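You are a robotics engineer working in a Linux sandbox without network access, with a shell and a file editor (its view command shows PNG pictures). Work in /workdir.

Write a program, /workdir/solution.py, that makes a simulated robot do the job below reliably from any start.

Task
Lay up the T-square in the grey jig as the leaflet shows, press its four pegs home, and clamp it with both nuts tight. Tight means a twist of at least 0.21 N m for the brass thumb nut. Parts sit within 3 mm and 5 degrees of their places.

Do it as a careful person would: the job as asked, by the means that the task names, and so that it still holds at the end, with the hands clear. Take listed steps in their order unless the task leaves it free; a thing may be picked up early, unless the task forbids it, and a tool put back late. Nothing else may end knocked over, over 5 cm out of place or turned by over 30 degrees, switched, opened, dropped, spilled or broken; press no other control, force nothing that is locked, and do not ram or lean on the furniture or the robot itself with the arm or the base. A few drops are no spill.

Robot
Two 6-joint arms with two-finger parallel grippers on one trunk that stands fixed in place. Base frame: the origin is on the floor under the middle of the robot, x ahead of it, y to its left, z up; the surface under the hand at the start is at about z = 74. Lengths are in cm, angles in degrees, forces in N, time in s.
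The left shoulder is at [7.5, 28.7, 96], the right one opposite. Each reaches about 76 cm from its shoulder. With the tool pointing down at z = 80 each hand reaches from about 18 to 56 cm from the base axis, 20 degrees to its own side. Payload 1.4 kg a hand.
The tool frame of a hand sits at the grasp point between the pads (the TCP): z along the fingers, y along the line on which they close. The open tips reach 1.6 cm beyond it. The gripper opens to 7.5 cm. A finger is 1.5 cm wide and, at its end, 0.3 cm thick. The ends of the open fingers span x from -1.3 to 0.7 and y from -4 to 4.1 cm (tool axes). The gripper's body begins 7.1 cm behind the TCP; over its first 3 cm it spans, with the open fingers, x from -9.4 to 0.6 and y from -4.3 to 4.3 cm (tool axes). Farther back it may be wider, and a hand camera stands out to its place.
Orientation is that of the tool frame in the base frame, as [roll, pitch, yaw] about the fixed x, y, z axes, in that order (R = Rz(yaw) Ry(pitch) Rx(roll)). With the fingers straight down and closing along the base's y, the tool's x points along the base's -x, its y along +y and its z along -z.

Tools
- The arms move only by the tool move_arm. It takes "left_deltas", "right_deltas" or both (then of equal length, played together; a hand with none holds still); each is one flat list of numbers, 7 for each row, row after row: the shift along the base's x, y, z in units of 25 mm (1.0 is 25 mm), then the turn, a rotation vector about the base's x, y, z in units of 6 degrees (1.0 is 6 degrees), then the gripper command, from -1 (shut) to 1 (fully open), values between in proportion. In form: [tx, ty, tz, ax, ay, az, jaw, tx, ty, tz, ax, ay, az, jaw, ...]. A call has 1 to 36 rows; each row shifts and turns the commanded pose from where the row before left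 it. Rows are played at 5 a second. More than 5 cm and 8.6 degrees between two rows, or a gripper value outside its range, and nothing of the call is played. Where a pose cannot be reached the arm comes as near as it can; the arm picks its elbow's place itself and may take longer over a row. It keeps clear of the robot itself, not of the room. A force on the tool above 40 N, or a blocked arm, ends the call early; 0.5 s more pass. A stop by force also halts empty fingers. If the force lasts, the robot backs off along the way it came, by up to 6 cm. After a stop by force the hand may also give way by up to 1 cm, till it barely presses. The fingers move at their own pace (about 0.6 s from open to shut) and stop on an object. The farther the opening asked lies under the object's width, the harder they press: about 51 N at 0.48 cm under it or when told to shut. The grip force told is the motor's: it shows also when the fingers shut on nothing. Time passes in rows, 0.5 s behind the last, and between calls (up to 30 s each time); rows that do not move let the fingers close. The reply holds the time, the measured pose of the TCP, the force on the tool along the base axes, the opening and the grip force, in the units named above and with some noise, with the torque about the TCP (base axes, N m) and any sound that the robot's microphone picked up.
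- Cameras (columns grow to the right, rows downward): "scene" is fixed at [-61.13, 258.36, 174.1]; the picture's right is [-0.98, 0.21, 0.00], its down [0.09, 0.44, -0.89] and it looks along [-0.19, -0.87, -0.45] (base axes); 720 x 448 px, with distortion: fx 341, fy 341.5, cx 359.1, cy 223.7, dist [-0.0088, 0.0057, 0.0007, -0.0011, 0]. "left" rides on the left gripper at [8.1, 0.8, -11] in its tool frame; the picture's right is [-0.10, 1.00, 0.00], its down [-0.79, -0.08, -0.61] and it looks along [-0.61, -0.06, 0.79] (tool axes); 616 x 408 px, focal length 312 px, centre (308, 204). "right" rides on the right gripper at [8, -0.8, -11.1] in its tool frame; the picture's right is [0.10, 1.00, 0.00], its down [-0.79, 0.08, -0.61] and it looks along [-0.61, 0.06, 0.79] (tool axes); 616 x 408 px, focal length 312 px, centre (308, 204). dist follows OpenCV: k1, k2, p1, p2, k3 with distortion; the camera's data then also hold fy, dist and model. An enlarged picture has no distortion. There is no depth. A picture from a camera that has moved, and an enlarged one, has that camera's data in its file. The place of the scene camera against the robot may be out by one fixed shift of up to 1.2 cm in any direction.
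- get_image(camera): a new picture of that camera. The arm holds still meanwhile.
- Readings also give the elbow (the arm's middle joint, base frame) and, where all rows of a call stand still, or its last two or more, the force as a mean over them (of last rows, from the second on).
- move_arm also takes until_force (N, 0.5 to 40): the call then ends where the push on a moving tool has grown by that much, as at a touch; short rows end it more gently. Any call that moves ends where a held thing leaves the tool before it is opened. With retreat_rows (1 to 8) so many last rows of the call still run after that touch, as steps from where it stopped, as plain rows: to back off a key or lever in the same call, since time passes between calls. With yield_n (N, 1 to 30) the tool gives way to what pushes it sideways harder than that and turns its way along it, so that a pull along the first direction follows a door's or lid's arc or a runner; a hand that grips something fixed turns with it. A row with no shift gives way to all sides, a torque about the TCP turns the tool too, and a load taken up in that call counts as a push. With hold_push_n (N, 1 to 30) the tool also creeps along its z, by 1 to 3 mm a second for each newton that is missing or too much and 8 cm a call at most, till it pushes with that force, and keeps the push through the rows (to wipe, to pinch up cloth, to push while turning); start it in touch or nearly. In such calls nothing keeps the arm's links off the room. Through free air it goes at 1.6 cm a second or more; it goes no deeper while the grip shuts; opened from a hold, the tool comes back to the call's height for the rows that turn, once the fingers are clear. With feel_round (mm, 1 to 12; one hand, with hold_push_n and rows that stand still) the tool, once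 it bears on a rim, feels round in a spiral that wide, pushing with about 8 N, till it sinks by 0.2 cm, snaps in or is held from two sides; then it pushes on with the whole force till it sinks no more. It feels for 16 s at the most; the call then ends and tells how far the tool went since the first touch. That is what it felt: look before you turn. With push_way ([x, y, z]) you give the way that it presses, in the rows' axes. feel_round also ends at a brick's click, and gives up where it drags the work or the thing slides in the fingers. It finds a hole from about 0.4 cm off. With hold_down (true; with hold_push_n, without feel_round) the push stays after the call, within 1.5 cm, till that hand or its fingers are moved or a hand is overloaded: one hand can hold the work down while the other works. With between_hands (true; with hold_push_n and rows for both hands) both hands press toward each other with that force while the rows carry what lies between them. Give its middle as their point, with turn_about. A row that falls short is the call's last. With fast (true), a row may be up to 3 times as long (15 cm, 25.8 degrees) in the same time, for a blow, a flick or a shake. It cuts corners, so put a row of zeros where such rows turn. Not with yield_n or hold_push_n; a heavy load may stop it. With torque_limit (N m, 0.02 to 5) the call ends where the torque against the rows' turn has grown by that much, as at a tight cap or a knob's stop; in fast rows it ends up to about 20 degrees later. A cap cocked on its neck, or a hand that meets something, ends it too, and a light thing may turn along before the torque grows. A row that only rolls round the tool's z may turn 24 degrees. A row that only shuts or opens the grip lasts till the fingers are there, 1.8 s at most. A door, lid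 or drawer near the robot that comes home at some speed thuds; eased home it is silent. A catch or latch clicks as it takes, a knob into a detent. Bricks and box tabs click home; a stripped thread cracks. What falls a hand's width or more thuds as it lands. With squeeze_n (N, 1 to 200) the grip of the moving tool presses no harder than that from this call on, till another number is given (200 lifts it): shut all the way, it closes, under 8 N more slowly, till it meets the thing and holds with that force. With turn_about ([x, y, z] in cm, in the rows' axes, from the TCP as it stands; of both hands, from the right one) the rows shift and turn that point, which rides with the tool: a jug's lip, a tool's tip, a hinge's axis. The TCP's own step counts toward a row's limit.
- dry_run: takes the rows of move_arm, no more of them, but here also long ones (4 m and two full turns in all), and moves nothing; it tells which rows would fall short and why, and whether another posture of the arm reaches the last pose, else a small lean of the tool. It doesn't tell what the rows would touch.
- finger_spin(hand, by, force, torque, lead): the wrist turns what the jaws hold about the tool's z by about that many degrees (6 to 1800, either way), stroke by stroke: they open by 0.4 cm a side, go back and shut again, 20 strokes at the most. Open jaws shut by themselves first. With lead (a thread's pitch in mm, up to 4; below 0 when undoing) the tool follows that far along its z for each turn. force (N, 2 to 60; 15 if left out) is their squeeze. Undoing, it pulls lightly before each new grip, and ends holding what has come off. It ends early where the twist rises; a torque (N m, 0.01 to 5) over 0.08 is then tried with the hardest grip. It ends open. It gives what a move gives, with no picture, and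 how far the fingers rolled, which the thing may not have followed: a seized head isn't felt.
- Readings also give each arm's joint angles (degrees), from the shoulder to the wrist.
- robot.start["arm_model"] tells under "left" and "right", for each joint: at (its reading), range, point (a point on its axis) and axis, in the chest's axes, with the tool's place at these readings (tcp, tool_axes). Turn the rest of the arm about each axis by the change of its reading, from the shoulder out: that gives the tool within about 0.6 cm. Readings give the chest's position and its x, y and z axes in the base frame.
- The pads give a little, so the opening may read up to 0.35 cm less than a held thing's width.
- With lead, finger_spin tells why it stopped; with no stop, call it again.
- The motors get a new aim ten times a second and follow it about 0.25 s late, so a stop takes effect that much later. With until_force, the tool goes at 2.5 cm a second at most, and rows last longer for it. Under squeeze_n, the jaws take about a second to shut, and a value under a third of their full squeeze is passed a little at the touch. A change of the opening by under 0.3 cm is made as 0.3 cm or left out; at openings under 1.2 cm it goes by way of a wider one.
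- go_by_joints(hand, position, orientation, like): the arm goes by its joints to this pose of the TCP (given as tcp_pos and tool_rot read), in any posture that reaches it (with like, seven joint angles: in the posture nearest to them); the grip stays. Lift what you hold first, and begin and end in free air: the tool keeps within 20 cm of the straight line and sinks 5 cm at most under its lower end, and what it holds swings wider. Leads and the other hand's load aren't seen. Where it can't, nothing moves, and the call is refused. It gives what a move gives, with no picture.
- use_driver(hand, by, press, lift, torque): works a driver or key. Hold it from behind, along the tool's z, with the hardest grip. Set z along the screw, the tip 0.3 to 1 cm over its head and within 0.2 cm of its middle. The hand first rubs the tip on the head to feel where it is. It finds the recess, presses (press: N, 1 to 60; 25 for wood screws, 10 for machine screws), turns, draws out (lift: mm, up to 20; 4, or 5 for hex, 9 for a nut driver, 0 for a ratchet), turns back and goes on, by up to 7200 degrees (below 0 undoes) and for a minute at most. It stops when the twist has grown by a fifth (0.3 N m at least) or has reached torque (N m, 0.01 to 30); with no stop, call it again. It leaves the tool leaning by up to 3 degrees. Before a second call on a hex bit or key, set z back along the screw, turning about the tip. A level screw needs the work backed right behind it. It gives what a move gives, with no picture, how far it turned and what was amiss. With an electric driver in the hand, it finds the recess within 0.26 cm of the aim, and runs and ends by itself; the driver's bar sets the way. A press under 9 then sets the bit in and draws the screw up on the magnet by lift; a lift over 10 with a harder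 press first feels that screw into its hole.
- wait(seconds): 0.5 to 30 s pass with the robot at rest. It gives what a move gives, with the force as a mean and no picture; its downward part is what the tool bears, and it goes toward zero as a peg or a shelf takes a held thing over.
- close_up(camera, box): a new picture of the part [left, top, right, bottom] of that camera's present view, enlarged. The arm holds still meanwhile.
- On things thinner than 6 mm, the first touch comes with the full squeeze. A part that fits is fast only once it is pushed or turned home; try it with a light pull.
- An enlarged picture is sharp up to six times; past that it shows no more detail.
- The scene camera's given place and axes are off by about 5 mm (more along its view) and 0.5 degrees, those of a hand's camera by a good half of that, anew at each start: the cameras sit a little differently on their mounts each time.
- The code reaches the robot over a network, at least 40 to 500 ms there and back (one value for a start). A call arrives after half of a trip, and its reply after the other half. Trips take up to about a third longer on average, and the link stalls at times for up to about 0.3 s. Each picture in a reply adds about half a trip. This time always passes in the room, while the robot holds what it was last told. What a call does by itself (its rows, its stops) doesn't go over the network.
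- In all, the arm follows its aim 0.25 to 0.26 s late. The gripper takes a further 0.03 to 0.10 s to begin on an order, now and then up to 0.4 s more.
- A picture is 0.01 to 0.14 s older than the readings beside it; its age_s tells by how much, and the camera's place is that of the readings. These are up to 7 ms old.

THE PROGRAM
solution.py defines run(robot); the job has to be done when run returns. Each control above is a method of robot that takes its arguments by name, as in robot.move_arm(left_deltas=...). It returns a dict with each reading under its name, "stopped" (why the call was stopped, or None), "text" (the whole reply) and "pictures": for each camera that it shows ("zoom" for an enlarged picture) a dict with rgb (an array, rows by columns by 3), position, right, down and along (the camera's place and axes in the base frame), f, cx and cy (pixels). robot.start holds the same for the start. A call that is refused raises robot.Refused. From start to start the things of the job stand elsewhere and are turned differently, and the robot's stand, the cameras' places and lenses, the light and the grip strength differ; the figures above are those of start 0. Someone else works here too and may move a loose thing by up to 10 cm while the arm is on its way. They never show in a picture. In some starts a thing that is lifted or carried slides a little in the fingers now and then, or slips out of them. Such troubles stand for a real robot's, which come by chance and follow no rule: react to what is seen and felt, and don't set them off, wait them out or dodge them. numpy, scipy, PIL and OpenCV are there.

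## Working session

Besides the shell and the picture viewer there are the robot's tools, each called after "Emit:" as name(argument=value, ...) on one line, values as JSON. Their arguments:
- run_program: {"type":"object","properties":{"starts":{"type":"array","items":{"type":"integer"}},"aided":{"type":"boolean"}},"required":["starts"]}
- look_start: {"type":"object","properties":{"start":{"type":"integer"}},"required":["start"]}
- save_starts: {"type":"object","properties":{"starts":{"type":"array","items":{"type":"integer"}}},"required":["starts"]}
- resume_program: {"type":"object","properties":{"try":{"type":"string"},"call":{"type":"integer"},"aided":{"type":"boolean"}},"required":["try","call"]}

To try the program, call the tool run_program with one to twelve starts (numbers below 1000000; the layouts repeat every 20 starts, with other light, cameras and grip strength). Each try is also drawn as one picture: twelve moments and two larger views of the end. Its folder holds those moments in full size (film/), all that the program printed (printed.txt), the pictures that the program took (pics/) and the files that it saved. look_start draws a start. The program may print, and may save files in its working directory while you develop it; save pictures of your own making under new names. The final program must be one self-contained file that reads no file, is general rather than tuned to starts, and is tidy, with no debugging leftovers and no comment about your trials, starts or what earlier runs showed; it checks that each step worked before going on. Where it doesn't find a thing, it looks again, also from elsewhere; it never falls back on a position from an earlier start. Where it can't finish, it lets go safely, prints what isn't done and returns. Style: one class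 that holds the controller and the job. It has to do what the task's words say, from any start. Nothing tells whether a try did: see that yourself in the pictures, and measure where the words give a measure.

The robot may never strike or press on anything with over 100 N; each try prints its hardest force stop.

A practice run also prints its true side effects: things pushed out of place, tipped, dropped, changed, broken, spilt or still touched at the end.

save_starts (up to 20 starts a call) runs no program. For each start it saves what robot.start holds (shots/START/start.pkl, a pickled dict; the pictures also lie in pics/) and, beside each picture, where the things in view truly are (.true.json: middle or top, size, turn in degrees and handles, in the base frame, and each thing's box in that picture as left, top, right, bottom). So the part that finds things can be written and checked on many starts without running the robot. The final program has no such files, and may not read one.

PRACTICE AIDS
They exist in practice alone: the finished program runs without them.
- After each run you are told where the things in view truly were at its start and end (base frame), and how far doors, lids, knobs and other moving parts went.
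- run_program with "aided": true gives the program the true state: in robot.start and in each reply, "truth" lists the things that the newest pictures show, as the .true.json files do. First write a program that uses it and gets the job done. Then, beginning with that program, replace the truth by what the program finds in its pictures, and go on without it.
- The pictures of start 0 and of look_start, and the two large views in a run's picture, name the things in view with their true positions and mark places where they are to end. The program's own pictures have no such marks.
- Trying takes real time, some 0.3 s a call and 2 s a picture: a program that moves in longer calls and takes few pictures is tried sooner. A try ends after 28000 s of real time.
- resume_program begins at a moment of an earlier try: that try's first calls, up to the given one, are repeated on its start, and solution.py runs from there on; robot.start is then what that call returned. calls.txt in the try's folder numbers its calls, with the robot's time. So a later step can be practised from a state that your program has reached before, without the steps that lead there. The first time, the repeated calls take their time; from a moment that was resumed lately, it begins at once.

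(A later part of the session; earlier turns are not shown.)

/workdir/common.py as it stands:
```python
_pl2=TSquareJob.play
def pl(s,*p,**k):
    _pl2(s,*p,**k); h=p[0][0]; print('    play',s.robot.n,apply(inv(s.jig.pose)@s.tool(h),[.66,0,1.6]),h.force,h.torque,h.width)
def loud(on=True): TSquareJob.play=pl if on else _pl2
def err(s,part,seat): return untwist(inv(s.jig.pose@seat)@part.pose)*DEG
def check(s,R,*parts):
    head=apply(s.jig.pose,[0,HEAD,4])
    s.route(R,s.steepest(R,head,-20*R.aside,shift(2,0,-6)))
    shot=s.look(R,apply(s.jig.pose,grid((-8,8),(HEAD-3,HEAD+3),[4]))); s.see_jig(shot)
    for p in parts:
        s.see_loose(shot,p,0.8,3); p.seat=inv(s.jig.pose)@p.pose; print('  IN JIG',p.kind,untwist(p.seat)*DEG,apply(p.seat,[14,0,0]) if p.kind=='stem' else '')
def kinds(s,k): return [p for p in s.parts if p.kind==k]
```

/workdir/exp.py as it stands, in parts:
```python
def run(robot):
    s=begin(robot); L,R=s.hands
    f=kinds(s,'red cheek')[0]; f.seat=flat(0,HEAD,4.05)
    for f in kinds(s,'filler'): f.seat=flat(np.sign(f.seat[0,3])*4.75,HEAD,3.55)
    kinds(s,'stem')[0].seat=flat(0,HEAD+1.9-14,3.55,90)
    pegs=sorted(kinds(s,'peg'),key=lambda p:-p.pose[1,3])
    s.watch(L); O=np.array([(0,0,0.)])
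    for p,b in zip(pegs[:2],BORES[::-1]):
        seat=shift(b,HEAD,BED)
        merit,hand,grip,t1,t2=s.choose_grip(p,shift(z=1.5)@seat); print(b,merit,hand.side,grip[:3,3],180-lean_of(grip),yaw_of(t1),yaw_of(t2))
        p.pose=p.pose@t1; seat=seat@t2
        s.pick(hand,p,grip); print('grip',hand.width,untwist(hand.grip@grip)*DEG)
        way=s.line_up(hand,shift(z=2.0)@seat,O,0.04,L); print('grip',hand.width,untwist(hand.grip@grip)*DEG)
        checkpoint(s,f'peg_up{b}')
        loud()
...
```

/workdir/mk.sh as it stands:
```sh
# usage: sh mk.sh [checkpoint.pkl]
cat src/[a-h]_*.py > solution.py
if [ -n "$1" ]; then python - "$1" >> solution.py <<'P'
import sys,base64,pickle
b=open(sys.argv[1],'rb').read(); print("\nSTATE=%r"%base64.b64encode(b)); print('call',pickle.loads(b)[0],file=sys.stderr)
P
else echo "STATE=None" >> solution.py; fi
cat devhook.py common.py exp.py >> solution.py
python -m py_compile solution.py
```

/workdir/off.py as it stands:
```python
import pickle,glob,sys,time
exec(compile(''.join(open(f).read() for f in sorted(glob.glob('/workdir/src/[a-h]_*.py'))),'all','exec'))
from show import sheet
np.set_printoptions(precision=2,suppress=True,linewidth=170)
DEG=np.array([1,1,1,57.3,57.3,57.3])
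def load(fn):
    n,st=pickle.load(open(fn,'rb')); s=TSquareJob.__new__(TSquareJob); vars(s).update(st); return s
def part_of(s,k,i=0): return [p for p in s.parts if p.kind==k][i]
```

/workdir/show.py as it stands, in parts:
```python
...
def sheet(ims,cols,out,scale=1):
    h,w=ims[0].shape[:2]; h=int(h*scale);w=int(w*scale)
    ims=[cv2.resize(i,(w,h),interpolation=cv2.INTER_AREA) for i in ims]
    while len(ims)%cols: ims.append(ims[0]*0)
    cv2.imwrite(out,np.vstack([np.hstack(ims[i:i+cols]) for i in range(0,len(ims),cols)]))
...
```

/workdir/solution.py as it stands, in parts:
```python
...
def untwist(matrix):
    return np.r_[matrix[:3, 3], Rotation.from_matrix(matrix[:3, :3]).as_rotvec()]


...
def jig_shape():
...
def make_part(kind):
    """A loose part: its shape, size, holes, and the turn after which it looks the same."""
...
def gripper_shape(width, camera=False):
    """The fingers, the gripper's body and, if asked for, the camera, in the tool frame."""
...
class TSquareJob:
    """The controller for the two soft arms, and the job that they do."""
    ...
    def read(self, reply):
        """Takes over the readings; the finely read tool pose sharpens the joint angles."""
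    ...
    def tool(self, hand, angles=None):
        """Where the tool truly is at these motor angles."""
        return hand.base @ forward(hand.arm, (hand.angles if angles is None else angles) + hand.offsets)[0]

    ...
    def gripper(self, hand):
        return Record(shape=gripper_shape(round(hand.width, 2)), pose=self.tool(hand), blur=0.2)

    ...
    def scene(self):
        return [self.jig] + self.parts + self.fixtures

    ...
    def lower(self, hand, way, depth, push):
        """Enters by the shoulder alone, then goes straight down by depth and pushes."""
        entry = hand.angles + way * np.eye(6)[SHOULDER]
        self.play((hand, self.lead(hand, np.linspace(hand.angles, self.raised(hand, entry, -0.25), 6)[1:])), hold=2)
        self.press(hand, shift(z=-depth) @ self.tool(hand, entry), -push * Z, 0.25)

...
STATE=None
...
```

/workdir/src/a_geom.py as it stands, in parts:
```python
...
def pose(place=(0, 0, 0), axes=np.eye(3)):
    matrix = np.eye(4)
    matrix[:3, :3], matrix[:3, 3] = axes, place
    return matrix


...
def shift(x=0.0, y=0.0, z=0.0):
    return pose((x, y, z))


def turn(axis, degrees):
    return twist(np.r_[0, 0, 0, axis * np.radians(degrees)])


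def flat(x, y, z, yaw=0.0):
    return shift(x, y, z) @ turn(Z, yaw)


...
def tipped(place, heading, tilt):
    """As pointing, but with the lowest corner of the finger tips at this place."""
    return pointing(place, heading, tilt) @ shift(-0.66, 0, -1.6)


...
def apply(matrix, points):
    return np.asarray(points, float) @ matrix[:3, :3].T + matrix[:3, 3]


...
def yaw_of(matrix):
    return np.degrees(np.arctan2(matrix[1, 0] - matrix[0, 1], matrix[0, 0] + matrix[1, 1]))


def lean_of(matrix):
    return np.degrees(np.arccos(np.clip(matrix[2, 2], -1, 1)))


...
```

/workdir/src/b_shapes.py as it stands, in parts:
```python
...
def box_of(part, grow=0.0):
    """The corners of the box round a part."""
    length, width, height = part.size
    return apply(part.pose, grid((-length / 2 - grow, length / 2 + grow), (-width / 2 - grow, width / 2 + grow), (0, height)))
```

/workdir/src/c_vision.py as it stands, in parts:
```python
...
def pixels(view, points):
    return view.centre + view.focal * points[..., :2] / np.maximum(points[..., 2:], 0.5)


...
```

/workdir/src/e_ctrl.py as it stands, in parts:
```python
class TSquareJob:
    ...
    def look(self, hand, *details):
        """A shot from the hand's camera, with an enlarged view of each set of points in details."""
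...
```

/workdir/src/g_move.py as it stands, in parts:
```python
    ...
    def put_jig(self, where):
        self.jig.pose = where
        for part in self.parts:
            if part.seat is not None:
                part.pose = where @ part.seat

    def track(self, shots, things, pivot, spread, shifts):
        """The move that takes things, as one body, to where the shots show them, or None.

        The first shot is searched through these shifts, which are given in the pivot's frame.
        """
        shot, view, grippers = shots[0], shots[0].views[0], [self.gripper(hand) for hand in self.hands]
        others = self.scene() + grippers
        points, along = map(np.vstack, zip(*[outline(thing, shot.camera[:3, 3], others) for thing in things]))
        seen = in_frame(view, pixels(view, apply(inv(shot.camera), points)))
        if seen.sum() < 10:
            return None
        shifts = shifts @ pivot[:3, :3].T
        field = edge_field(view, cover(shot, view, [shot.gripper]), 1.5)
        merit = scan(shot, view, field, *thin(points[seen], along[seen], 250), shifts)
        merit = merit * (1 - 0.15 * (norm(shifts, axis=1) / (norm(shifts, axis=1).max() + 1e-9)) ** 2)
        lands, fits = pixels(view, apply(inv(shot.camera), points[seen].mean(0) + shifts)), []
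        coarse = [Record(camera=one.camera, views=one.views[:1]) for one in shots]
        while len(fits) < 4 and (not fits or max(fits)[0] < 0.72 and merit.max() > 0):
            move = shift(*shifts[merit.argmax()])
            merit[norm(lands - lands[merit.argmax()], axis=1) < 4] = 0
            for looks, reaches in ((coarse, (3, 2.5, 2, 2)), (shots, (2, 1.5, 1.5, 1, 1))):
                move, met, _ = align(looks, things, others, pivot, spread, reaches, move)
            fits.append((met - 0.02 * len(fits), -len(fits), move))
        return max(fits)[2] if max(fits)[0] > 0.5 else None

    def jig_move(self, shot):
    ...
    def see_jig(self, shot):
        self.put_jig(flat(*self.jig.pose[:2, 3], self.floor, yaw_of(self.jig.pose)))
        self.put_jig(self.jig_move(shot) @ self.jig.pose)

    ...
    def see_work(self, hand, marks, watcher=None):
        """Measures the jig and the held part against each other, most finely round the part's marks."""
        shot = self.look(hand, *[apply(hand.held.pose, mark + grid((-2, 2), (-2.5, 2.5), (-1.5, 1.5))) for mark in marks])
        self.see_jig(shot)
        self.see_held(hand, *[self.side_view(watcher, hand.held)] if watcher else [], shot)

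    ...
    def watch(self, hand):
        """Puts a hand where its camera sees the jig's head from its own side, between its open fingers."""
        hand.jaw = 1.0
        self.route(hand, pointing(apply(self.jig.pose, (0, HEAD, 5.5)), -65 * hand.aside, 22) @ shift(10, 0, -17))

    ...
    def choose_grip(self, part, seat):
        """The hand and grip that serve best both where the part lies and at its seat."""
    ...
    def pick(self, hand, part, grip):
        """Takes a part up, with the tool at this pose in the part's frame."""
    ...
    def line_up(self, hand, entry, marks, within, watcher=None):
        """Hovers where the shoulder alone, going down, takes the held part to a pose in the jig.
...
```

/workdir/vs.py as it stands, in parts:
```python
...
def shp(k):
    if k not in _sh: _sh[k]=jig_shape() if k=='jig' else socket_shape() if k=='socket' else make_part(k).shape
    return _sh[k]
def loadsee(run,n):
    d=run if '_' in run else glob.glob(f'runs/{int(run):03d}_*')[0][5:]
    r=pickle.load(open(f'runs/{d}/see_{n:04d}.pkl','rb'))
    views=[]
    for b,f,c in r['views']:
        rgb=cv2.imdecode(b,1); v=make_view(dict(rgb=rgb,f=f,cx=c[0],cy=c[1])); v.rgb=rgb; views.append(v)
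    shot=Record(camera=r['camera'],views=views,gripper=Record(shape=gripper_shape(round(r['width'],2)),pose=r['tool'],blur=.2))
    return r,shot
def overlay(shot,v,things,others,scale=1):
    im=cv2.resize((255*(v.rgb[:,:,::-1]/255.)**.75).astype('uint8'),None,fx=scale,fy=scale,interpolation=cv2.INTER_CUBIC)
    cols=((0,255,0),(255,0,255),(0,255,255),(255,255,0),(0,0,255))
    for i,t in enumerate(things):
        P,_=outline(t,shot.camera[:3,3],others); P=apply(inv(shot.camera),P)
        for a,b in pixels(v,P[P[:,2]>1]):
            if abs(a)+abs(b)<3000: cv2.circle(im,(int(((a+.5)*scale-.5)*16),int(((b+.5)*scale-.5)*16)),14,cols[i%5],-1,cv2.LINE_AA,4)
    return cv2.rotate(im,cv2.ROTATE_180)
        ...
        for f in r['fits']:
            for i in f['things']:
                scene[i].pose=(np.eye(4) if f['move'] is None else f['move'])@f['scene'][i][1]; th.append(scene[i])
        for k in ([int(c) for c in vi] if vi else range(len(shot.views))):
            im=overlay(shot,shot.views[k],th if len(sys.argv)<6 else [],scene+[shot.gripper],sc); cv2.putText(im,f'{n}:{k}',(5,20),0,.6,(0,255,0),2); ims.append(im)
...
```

Emit:
resume_program(try="026_start7", call=318)

```text
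start 7: the program crashed; ended at 548 s after 4 calls; force stops 0; side effects: ts jig was pushed out of place; picture: runs/029_start7/film.png
truly, at the start (base frame, cm): dark head cheek middle [54.5, 24.0, 76.3], turned -90.0 degrees; long stem middle [70.9, -6.5, 76.0], turned -90.0 degrees; red head cheek middle [54.5, 32.0, 76.1], turned -90.0 degrees; clamping bar middle [57.5, 16.2, 76.4], turned -90.0 degrees; filler block middle [67.5, -29.0, 76.0], turned -90.0 degrees; filler block middle [67.5, -37.0, 76.0], turned -90.0 degrees; brass thumb nut middle [49.5, -29.0, 75.6], turned -90.0 degrees; brass thumb nut middle [49.5, -37.0, 75.6], turned -90.0 degrees; birch peg middle [58.0, -27.5, 76.3], turned -90.0 degrees; birch peg middle [58.0, -32.0, 76.3], turned -90.0 degrees; birch peg middle [58.0, -36.5, 76.3], turned -90.0 degrees; birch peg middle [58.0, -41.0, 76.3], turned -90.0 degrees; squaring jig middle [54.3, -6.5, 78.4], turned -90.0 degrees; square board middle [58.5, -5.0, 74.9], turned -90.0 degrees
truly, at the end (base frame, cm): dark head cheek middle [48.1, 4.9, 78.0], turned -94.0 degrees; long stem middle [47.2, -7.2, 78.7], turned -94.0 degrees; red head cheek middle [48.1, 4.9, 79.2], turned -94.0 degrees; clamping bar middle [57.5, 16.2, 76.4], turned -90.0 degrees; filler block middle [43.4, 5.3, 78.7], turned -94.0 degrees; brass thumb nut middle [49.5, -29.0, 75.6], turned -90.0 degrees; brass thumb nut middle [49.5, -37.0, 75.6], turned -90.0 degrees; birch peg middle [58.0, -27.5, 76.3], turned -90.0 degrees; birch peg middle [58.0, -32.0, 76.3], turned -90.0 degrees; birch peg middle [58.0, -36.5, 76.3], turned -90.0 degrees; birch peg middle [58.0, -41.0, 76.3], turned -90.0 degrees; square board middle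 [58.5, -5.0, 74.9], turned -90.0 degrees; squaring jig middle [47.2, -6.6, 78.4], turned -94.0 degrees; square leaflet middle [85.9, -0.2, 87.3], turned -90.0 degrees
4.75 0.685 right [-0.43  0.    3.02] 30.0 0.0 45.0
Traceback (most recent call last):
  File "solution.py", line 1253, in run
    s.pick(hand,p,grip); print('grip',hand.width,untwist(hand.grip@grip)*DEG)
    ~~~~~~^^^^^^^^^^^^^
  File "solution.py", line 1110, in pick
    self.see_loose(self.look(hand, box_of(part, 1.5)), part, 1.2)
    ~~~~~~~~~~~~~~^^^^^^^^^^^^^^^^^^^^^^^^^^^^^^^^^^^^^^^^^^^^^^^
  File "solution.py", line 942, in see_loose
    move = self.track([shot], [part], part.pose, (0.7, 0.7, 0.25, lean, lean, 3), grid(span(reach, 0.1), span(reach, 0.1), [0]))
  File "solution.py", line 1192, in _track
    print(f'   see {n} {shot.hand.side[0]} {things[0].kind} met {LAST["met"]:.2f}',None if m is None else untwist(inv(pivot)@m@pivot)*DEG,'sd',np.sqrt(np.diag(LAST['cov']))[:3])
                        ^^^^^^^^^
AttributeError: 'list' object has no attribute 'hand'
```

```bash
cd /workdir && cat > devhook.py <<'E'

import pickle, time, sys, base64, os
np.set_printoptions(precision=2,suppress=True,linewidth=170)
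DEG=np.array([1,1,1,57.3,57.3,57.3])
class Tap:
    def __init__(s,robot,n=0): s.r=robot; s.start=robot.start; s.n=n; s.Refused=robot.Refused
    def __getattr__(s,name):
        def f(**k):
            r=getattr(s.r,name)(**k); s.n+=1
            if r.get('stopped'): log('   [stop]',s.n,r['stopped'])
            snd=[l for l in r['text'].split('\n') if 'sound' in l.lower() or 'heard' in l.lower() or 'micro' in l.lower()]
            if snd: log('   [snd]',s.n,snd)
            return r
        return f
_LOG=open('log.txt','w')
def log(*a): print(*a,file=_LOG,flush=True)
_mv=make_view
def make_view(p):
    v=_mv(p); v.rgb=p['rgb']; return v
_al=align
METS=[]
def align(*a,**k):
    r=_al(*a,**k); METS.append(r[1:]); return r
_tr=TSquareJob.track
DUMP=True
def _track(s,shots,things,pivot,spread,shifts):
    METS.clear()
    m=_tr(s,shots,things,pivot,spread,shifts)
    met,cov=max(METS[1::2],key=lambda x:x[0]) if METS else (0,np.zeros((6,6)))
    log(f'   see {[x.n for x in shots]} {shots[0].hand.side[0]} {things[0].kind} {met:.2f}/{len(METS)//2}',None if m is None else untwist(inv(pivot)@m@pivot)*DEG)
    for shot in shots if DUMP else []:
        fn=f'see_{shot.n:04d}.pkl'
        rec=pickle.load(open(fn,'rb')) if os.path.exists(fn) else dict(side=shot.hand.side,width=shot.hand.width,tool=shot.gripper.pose,views=[(cv2.imencode('.jpg',v.rgb,[1,95])[1],v.focal,v.centre) for v in shot.views],fits=[])
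        sc=s.scene()
        rec['camera']=shot.camera
        rec['fits'].append(dict(camera=shot.camera,grippers=[(h.width,s.tool(h)) for h in s.hands],shots=[x.n for x in shots],scene=[(t.kind,t.pose) for t in sc],things=[[i for i,t in enumerate(sc) if t is u][0] for u in things],move=m,pivot=pivot,spread=spread,shifts=shifts.astype('float16'),met=met))
        pickle.dump(rec,open(fn,'wb'))
    return m
TSquareJob.track=_track
_lk=TSquareJob.look
def _look(s,*a):
    shot=_lk(s,*a); shot.n=s.robot.n; return shot
TSquareJob.look=_look
def checkpoint(s,name):
    st={k:v for k,v in vars(s).items() if k not in('robot','reply')}
    pickle.dump((s.robot.n,st),open(f'ck_{name}.pkl','wb')); log('== checkpoint',name,'call',s.robot.n,'t',s.reply['t'])
def begin(robot):
    if STATE is None: return TSquareJob(Tap(robot))
    n,st=pickle.loads(base64.b64decode(STATE)); s=TSquareJob.__new__(TSquareJob); vars(s).update(st); s.robot=Tap(robot,n); s.reply=robot.start
    for t in s.parts:
        new=make_part(t.kind)
        for k,v in vars(new).items():
            if k in('shape','size','holes','period') or not hasattr(t,k): setattr(t,k,v)
    s.jig.shape=jig_shape()
    return s
def verbose(*names):
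    for name in names:
        def mk(name,f):
            def g(s,*a,**k):
                n,t=s.robot.n,s.reply['t']; r=f(s,*a,**k); log(f'  {name} calls {n}-{s.robot.n} {s.reply["t"]-t:.0f}s',*([r] if isinstance(r,(float,bool,np.bool_)) else [])); return r
            return g
        setattr(TSquareJob,name,mk(name,getattr(TSquareJob,name)))
verbose('pick','line_up','slide_jig')
E
sed -i 's/print(/log(/g' common.py exp.py
python - <<'E'
s=open('/workdir/vs.py').read()
s=s.replace("""            for i in f['things']:
                scene[i].pose=(np.eye(4) if f['move'] is None else f['move'])@f['scene'][i][1]; th.append(scene[i])""",
"""            for i in f['things']:
                scene[i].pose=r['camera']@inv(f.get('camera',r['camera']))@(np.eye(4) if f['move'] is None else f['move'])@f['scene'][i][1]; th.append(scene[i])
        scene+=[Record(shape=gripper_shape(round(w,2)),pose=p) for w,p in f.get('grippers',[])]""")
open('/workdir/vs.py','w').write(s)
E
cat > lg.sh <<'E'
# sh lg.sh [run] [grep pattern] : shows log of the latest (or given) run
if [ -z "$1" ] || [ "$1" = - ]; then d=$(ls -d runs/* | tail -1); else d=$(ls -d runs/*$1* | head -1); fi
echo $d; grep -E "${2:-.}" $d/log.txt
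E
sh mk.sh runs/026_start7/ck_red_in.pkl && grep -c watch solution.py
```

```text
7call 318
```

Emit:
resume_program(try="026_start7", call=318)

```text
start 7: the program crashed; ended at 637 s after 66 calls; force stops 0; side effects: ts jig was pushed out of place; ts peg0 is still touched; picture: runs/030_start7/film.png
truly, at the start (base frame, cm): dark head cheek middle [54.5, 24.0, 76.3], turned -90.0 degrees; long stem middle [70.9, -6.5, 76.0], turned -90.0 degrees; red head cheek middle [54.5, 32.0, 76.1], turned -90.0 degrees; clamping bar middle [57.5, 16.2, 76.4], turned -90.0 degrees; filler block middle [67.5, -29.0, 76.0], turned -90.0 degrees; filler block middle [67.5, -37.0, 76.0], turned -90.0 degrees; brass thumb nut middle [49.5, -29.0, 75.6], turned -90.0 degrees; brass thumb nut middle [49.5, -37.0, 75.6], turned -90.0 degrees; birch peg middle [58.0, -27.5, 76.3], turned -90.0 degrees; birch peg middle [58.0, -32.0, 76.3], turned -90.0 degrees; birch peg middle [58.0, -36.5, 76.3], turned -90.0 degrees; birch peg middle [58.0, -41.0, 76.3], turned -90.0 degrees; squaring jig middle [54.3, -6.5, 78.4], turned -90.0 degrees; square board middle [58.5, -5.0, 74.9], turned -90.0 degrees
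truly, at the end (base frame, cm): dark head cheek middle [48.1, 4.9, 78.0], turned -94.0 degrees; long stem middle [47.2, -7.2, 78.7], turned -94.0 degrees; red head cheek middle [48.0, 4.9, 79.2], turned -94.0 degrees; clamping bar middle [57.5, 16.2, 76.4], turned -90.0 degrees; filler block middle [52.8, 4.5, 78.7], turned -94.0 degrees; filler block middle [43.3, 5.3, 78.7], turned -94.0 degrees; brass thumb nut middle [49.5, -29.0, 75.6], turned -90.0 degrees; brass thumb nut middle [49.5, -37.0, 75.6], turned -90.0 degrees; birch peg middle [52.8, 4.5, 80.2], turned -55.0 degrees; birch peg middle [58.0, -32.0, 76.3], turned -90.0 degrees; birch peg middle [58.0, -36.5, 76.3], turned -90.0 degrees; birch peg middle [58.0, -41.0, 76.3], turned -90.0 degrees; squaring jig middle [47.2, -6.6, 78.4], turned -94.0 degrees; square board middle [58.5, -5.0, 74.9], turned -90.0 degrees; square leaflet middle [85.9, -0.2, 87.3], turned -90.0 degrees
Traceback (most recent call last):
  File "solution.py", line 1255, in run
    s.see_work(hand,O,L); log('seat err',err(s,p,seat))
    ~~~~~~~~~~^^^^^^^^^^
  File "solution.py", line 959, in see_work
    self.see_held(hand, *[self.side_view(watcher, hand.held)] if watcher else [], shot)
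    ~~~~~~~~~~~~~^^^^^^^^^^^^^^^^^^^^^^^^^^^^^^^^^^^^^^^^^^^^^^^^^^^^^^^^^^^^^^^^^^^^^^
  File "solution.py", line 951, in see_held
    raise RuntimeError(f"the {part.kind} is not as it was in the fingers")
RuntimeError: the peg is not as it was in the fingers
```

```bash
cd /workdir && sh lg.sh
```

```text
runs/030_start7
4.75 0.685 right [-0.43  0.    3.02] 30.0 0.0 45.0
   see [322] r peg 0.69/4 [-0.42  0.33  0.29 -0.07  0.02  0.02]
   see [325] r peg 0.83/1 [-0.01 -0.05 -0.1   0.02  0.01  0.01]
   see [337] r peg 0.70/4 [-0.13 -0.01  0.01  0.02 -0.39 -0.01]
  pick calls 319-337 32s
grip 0.67 [-0.17 -0.01 -0.09  0.02 -1.25 -0.01]
   see [340] r jig 0.80/1 [-0.02 -0.12  0.27  0.62  0.11 -0.38]
   see [342] l jig 0.75/1 [-0.02  0.07 -0.05 -0.69  0.1   0.06]
   see [342, 340] l peg 0.75/1 [-0.15  0.02  0.25 -0.05  0.32  0.02]
   see [352] r jig 0.68/4 [-0.17 -0.07  0.09  0.23  0.63 -0.33]
   see [354] l jig 0.74/1 [ 0.13  0.12  0.1  -0.24 -0.39  0.34]
   see [354, 352] l peg 0.75/1 [-0.05  0.    0.06 -0.02  0.5   0.01]
   see [366] r jig 0.79/1 [0.24 0.07 0.31 0.67 0.11 0.39]
   see [368] l jig 0.74/1 [-0.03  0.04 -0.13 -0.77 -0.01  0.1 ]
   see [368, 366] l peg 0.76/1 [ 0.01 -0.01 -0.01  0.01  0.2   0.  ]
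   see [377] r jig 0.80/1 [-0.04 -0.06  0.31  0.62 -0.04 -0.26]
   see [379] l jig 0.74/1 [ 0.05  0.08 -0.12 -0.62  0.04  0.44]
   see [379, 377] l peg 0.75/1 [ 0.02  0.02 -0.05 -0.03 -0.08  0.01]
  line_up calls 337-379 59s 0.9763546323009981
grip 0.67 [-0.36  0.01  0.17 -0.08 -0.32  0.03]
== checkpoint peg_up4.75 call 379 t 631.0
    play 380 [ 4.27 10.98  5.05] [-2.3 -1.5  1.1] [ 0.02 -0.01  0.03] 0.67
   see [382] r jig 0.79/1 [-0.   -0.06  0.17  0.79 -0.08  0.22]
   see [384] l jig 0.74/1 [ 0.03  0.13  0.04 -0.7   0.2   0.15]
   see [384, 382] l peg 0.00/0 None
```

```bash
cd /workdir && python - <<'E'
p='src/g_move.py'; s=open(p).read()
s=s.replace("""        self.put_jig(flat(*self.jig.pose[:2, 3], self.floor, yaw_of(self.jig.pose)))
""","")
s=s.replace("""        lands, fits = pixels(view, apply(inv(shot.camera), points[seen].mean(0) + shifts)), []
        coarse = [Record(camera=one.camera, views=one.views[:1]) for one in shots]
        while len(fits) < 4 and (not fits or max(fits)[0] < 0.72 and merit.max() > 0):
            move = shift(*shifts[merit.argmax()])
            merit[norm(lands - lands[merit.argmax()], axis=1) < 4] = 0
            for looks, reaches in ((coarse, (3, 2.5, 2, 2)), (shots, (2, 1.5, 1.5, 1, 1))):
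                move, met, _ = align(looks, things, others, pivot, spread, reaches, move)
            fits.append((met - 0.02 * len(fits), -len(fits), move))
        return max(fits)[2] if max(fits)[0] > 0.5 else None
""","""        lands = pixels(view, apply(inv(shot.camera), points[seen].mean(0) + shifts))
        coarse = [Record(camera=one.camera, views=one.views[:1]) for one in shots]
        best, best_met = None, 0.5
        for rank in range(4):
            peak = merit.argmax()
            merit[norm(lands - lands[peak], axis=1) < 4] = -1
            for rounds in ((3, 2.5, 2, 2), (7, 6, 5, 4, 4, 3, 3, 2, 2))[:2 - (rank > 1)]:
                move = align(coarse, things, others, pivot, spread, rounds, shift(*shifts[peak]))[0]
                move, met, _ = align(shots, things, others, pivot, spread, (2, 1.5, 1.5, 1, 1), move)
                if met > best_met:
                    best, best_met = move, met + 0.02
            if best_met > 0.76:
                break
        return best
""")
open(p,'w').write(s)
E
cat > t12.py <<'E'
from vs import *
import time
_al=align; M=[]
def align(*a,**k):
    r=_al(*a,**k); M.append(r[1]); return r
TSquareJob.track.__globals__['align']=align
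def redo(run,n,fi):
    r,shot=loadsee(run,n); f=r['fits'][fi]; shot.camera=f['camera']
    if f['shots'][0]!=n: return
    shots=[shot]+[loadsee(run,k)[1] for k in f['shots'][1:]]
    sc=[Record(kind=k,shape=shp(k),pose=p) for k,p in f['scene']]
    s=TSquareJob.__new__(TSquareJob); s.jig=sc[0]; s.parts=sc[1:]; s.fixtures=[]; s.hands=f['grippers']
    s.gripper=lambda h: Record(shape=gripper_shape(round(h[0],2)),pose=h[1],blur=.2)
    th=[sc[i] for i in f['things']]
    M.clear(); t0=time.time(); m=s.track(shots,th,f['pivot'],f['spread'],f['shifts'].astype(float)); P=f['pivot']
    print(run[:3],n,th[0].kind,len(th),'old %.2f'%f['met'],'new',np.array(M[1::2]),None if m is None or f['move'] is None else untwist(inv(P)@inv(f['move'])@m@P)*DEG,'%.1fs'%(time.time()-t0))
if __name__=='__main__':
  for fn in sorted(glob.glob('runs/*/see_*.pkl')):
    if not any(k in fn for k in sys.argv[1:]): continue
    run=fn.split('/')[1]; n=int(fn[-8:-4])
    for fi in range(len(pickle.load(open(fn,'rb'))['fits'])): redo(run,n,fi)
E
python t12.py 030_
python - <<'E'
s=open('/workdir/exp.py').read()
s=s.replace("    s.watch(L); O=","    O=").replace("""        merit,hand,grip,t1,t2=s.choose_grip(p,shift(z=1.5)@seat); log(b,merit,hand.side,grip[:3,3],180-lean_of(grip),yaw_of(t1),yaw_of(t2))
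        p.pose=p.pose@t1; seat=seat@t2
        s.pick(hand,p,grip); log('grip',hand.width,untwist(hand.grip@grip)*DEG)
        way=s.line_up(hand,shift(z=2.0)@seat,O,0.04,L); log('grip',hand.width,untwist(hand.grip@grip)*DEG)
        checkpoint(s,f'peg_up{b}')
""","""        if R.held: p=R.held; hand=R; grip=tipped((-.2,0,1.3),0,30); seat=seat@turn(Z,45); way=0.976
        else:
            merit,hand,grip,t1,t2=s.choose_grip(p,shift(z=1.5)@seat); log(b,merit,hand.side,grip[:3,3],180-lean_of(grip),yaw_of(t1),yaw_of(t2))
            p.pose=p.pose@t1; seat=seat@t2
            s.pick(hand,p,grip); log('grip',hand.width,untwist(hand.grip@grip)*DEG)
            way=s.line_up(hand,shift(z=2.0)@seat,O,0.04,L); log('grip',hand.width,untwist(hand.grip@grip)*DEG)
            checkpoint(s,f'peg_up{b}')
""").replace("s.see_work(hand,O,L); log","s.see_jig(s.look(hand,box_of(p,2))); log")
open('/workdir/exp.py','w').write(s)
E
sh mk.sh runs/030_start7/ck_peg_up4.75.pkl
```

```text
030 322 peg 1 old 0.69 new [0.66 0.58 0.42 0.6  0.36 0.18] [ 0.01  0.   -0.01  0.01 -0.01  0.01] 0.1s
030 325 peg 1 old 0.83 new [0.81 0.83] [ 0.01  0.   -0.    0.04  0.   -0.  ] 0.1s
030 337 peg 1 old 0.70 new [0.71 0.66 0.71 0.66 0.66 0.54] [-0.    0.    0.01  0.   -0.05 -0.  ] 0.1s
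030 340 jig 6 old 0.80 new [0.8 0.8] [-0.   -0.    0.   -0.   -0.01  0.  ] 0.3s
030 342 jig 6 old 0.75 new [0.76 0.76] [ 0.   -0.   -0.   -0.01 -0.01  0.01] 0.4s
030 342 peg 1 old 0.75 new [0.73 0.73 0.53 0.72 0.53 0.4 ] [ 0.   -0.   -0.    0.01 -0.12 -0.  ] 0.2s
030 352 jig 6 old 0.68 new [0.68 0.68 0.69 0.68 0.55 0.48] [ 0.   -0.   -0.    0.03  0.01  0.01] 0.7s
030 354 jig 6 old 0.74 new [0.76 0.75] [ 0.   -0.   -0.   -0.   -0.02  0.03] 0.4s
030 354 peg 1 old 0.75 new [0.74 0.74] [ 0.   -0.    0.    0.   -0.07  0.  ] 0.1s
030 366 jig 6 old 0.79 new [0.78 0.78] [-0.   -0.    0.   -0.03 -0.02 -0.01] 0.3s
030 368 jig 6 old 0.74 new [0.74 0.74] [-0.01  0.01  0.    0.04 -0.01 -0.01] 0.4s
030 368 peg 1 old 0.76 new [0.74 0.74] [ 0.   0.  -0.   0.  -0.1 -0. ] 0.1s
030 377 jig 6 old 0.80 new [0.8 0.8] [ 0.   -0.    0.   -0.01  0.    0.02] 0.3s
030 379 jig 6 old 0.74 new [0.76 0.76] [ 0.    0.    0.   -0.01 -0.02  0.01] 0.4s
030 379 peg 1 old 0.75 new [0.76 0.76] [-0.   -0.    0.01 -0.    0.    0.  ] 0.1s
030 382 jig 6 old 0.79 new [0.78 0.78] [-0.   -0.01  0.01 -0.08  0.01  0.01] 0.3s
030 384 jig 6 old 0.74 new [0.75 0.74] [ 0.   -0.   -0.   -0.   -0.02 -0.  ] 0.4s
030 384 peg 1 old 0.00 new [] None 0.0scall 379
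```

```bash
cd /workdir && python vs.py 30 352:01,354:01 2 1.3
```

```text
(no output)
```

View /workdir/v/a.png

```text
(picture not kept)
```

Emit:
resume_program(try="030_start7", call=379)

```text
start 7: the program crashed; ended at 651 s after 16 calls; force stops 0; side effects: ts jig was pushed out of place; picture: runs/031_start7/film.png
truly, at the start (base frame, cm): dark head cheek middle [54.5, 24.0, 76.3], turned -90.0 degrees; long stem middle [70.9, -6.5, 76.0], turned -90.0 degrees; red head cheek middle [54.5, 32.0, 76.1], turned -90.0 degrees; clamping bar middle [57.5, 16.2, 76.4], turned -90.0 degrees; filler block middle [67.5, -29.0, 76.0], turned -90.0 degrees; filler block middle [67.5, -37.0, 76.0], turned -90.0 degrees; brass thumb nut middle [49.5, -29.0, 75.6], turned -90.0 degrees; brass thumb nut middle [49.5, -37.0, 75.6], turned -90.0 degrees; birch peg middle [58.0, -27.5, 76.3], turned -90.0 degrees; birch peg middle [58.0, -32.0, 76.3], turned -90.0 degrees; birch peg middle [58.0, -36.5, 76.3], turned -90.0 degrees; birch peg middle [58.0, -41.0, 76.3], turned -90.0 degrees; squaring jig middle [54.3, -6.5, 78.4], turned -90.0 degrees; square board middle [58.5, -5.0, 74.9], turned -90.0 degrees
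truly, at the end (base frame, cm): dark head cheek middle [48.1, 4.9, 78.0], turned -94.0 degrees; long stem middle [47.2, -7.1, 78.7], turned -94.0 degrees; red head cheek middle [48.1, 5.0, 79.2], turned -94.0 degrees; clamping bar middle [57.5, 16.2, 76.4], turned -90.0 degrees; filler block middle [52.8, 4.5, 78.7], turned -94.0 degrees; filler block middle [43.4, 5.3, 78.7], turned -94.0 degrees; brass thumb nut middle [49.5, -29.0, 75.6], turned -90.0 degrees; birch peg middle [52.9, 4.6, 79.8], turned -52.0 degrees; birch peg middle [58.0, -32.0, 76.3], turned -90.0 degrees; birch peg middle [58.0, -36.5, 76.3], turned -90.0 degrees; birch peg middle [58.0, -41.0, 76.3], turned -90.0 degrees; squaring jig middle [47.2, -6.6, 78.4], turned -94.0 degrees; square board middle [58.5, -5.0, 74.9], turned -90.0 degrees; square leaflet middle [85.9, -0.2, 87.3], turned -90.0 degrees
Traceback (most recent call last):
  File "solution.py", line 1271, in run
    s.take(hand,p,shift(z=0.85)@grip); log('grip',hand.width,untwist(hand.grip@shift(z=0.85)@grip)*DEG)
    ~~~~~~^^^^^^^^^^^^^^^^^^^^^^^^^^^
  File "solution.py", line 1107, in take
    raise RuntimeError(f"the {part.kind} is not between the fingers")
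RuntimeError: the peg is not between the fingers
```

```bash
cd /workdir && sh lg.sh
```

```text
runs/031_start7
    play 380 [ 4.26 10.99  5.06] [-2.4 -2.   0.7] [ 0.01 -0.02 -0.01] 0.67
   see [382] r jig 0.79/2 [-0.   -0.01 -0.14  0.18 -0.03  0.25]
seat err [-0.11 -0.01  1.3   0.44  1.56  0.05]
    play 383 [ 4.21 11.15  4.85] [2.3 1.6 2. ] [0.01 0.04 0.03] 0.67
   see [385] r jig 0.79/2 [-0.09  0.13  0.07  0.03  0.    0.11]
seat err [-0.06 -0.02  0.91  0.07  0.24  0.01]
    play 386 [ 4.38 10.95  4.79] [-0.8 -0.6  1.7] [-0.03  0.03  0.02] 0.67
    play 387 [ 4.36 11.01  4.81] [-0.8 -0.8  0.1] [ 0.02 -0.01  0.  ] 1.77
== checkpoint peg_half4.75 call 387 t 642.2
    play 388 [ 4.47 11.02  5.72] [ 1.4  1.6 -1.5] [0.01 0.   0.02] 1.77
   see [390] r jig 0.79/2 [ 0.12 -0.04  0.08  0.25 -0.04 -0.1 ]
   see [390] r peg 0.70/6 [-0.01 -0.13  0.53  0.39 -0.06 -0.  ]
seat err [-0.06  0.    0.92  0.25  0.15  0.09]
    play 391 [ 4.73 11.32  6.01] [-3.9 -3.   0.8] [-0.02 -0.01  0.01] 1.77
   see [393] r peg 0.82/2 [-0.52 -0.16  0.13 -0.07  0.02 -0.04]
    play 394 [ 4.3  10.8   5.85] [-2.7 -1.3 -0.7] [-0.01  0.    0.  ] 1.77
    play 395 [ 4.26 10.84  5.88] [-1.4 -1.6 -0.1] [ 0.05 -0.03  0.01] 0.0
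```

```bash
cd /workdir && cat > t13.py <<'E'
from vs import *
ims=[]
for run,n in (('30',322),('30',325),('28',321),('28',324),('27',323)):
    r,shot=loadsee(run,n); f=r['fits'][0]
    peg=Record(kind='peg',shape=shp('peg'),pose=f['move']@f['scene'][f['things'][0]][1])
    res=[]
    for yaw in range(0,90,10):
        so=Record(shape=shp('socket'),pose=flat(*peg.pose[:3,3],yaw))
        m,met,cov=align([Record(camera=shot.camera,views=shot.views[:1])],[so,peg],[shot.gripper],so.pose,(.7,.7,.25,.5,.5,6),(5,4,3,3,2,2))
        m,met,cov=align([shot],[so,peg],[shot.gripper],so.pose,(.7,.7,.25,.5,.5,6),(2,1.5,1.5,1,1),m)
        res.append((met,yaw,m@so.pose,m@peg.pose))
    met,yaw,sp,pp=max(res,key=lambda x:x[0])
    print(run,n,np.array([x[0] for x in res]),'peg alone',peg.pose[:3,3],'with socket',untwist(sp)*DEG)
    ims.append(overlay(shot,shot.views[-1],[Record(shape=shp('socket'),pose=sp),Record(shape=shp('peg'),pose=pp)],[Record(shape=shp('socket'),pose=sp),Record(shape=shp('peg'),pose=pp)],1))
sheet(ims[:3],3,'v/a.png',1)
E
python t13.py; python - <<'E'
import json,glob
for n in (351,352,339,340,365,366):
    for f in glob.glob(f'/workdir/runs/030_start7/pics/*{n-318:03d}_*.json')+glob.glob(f'/workdir/runs/030_start7/pics/{n:03d}_*.json'):
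        d=json.load(open(f)); print(f[-22:],{k:d[k] for k in d if k in('position','along','age_s')})
E
```

```text
30 322 [0.69 0.7  0.7  0.39 0.4  0.38 0.69 0.69 0.7 ] peg alone [ 57.18 -29.47  75.19] with socket [ 57.22 -29.46  75.21   0.27  -1.    -2.41]
30 325 [0.72 0.71 0.72 0.58 0.48 0.48 0.72 0.73 0.73] peg alone [ 57.17 -29.52  75.08] with socket [ 57.23 -29.52  75.1   -0.3   -0.45  87.26]
28 321 [0.69 0.7  0.69 0.48 0.39 0.38 0.69 0.69 0.69] peg alone [ 57.21 -29.48  75.19] with socket [ 57.24 -29.47  75.23   0.19  -1.02  -2.52]
28 324 [0.74 0.73 0.73 0.51 0.49 0.49 0.73 0.73 0.73] peg alone [ 57.14 -29.48  75.12] with socket [ 57.23 -29.47  75.12   0.25  -0.47  -2.21]
27 323 [0.71 0.72 0.72 0.45 0.45 0.46 0.71 0.72 0.72] peg alone [ 57.21 -29.76  75.1 ] with socket [ 57.29 -29.76  75.11  -0.41  -0.5   87.37]
```

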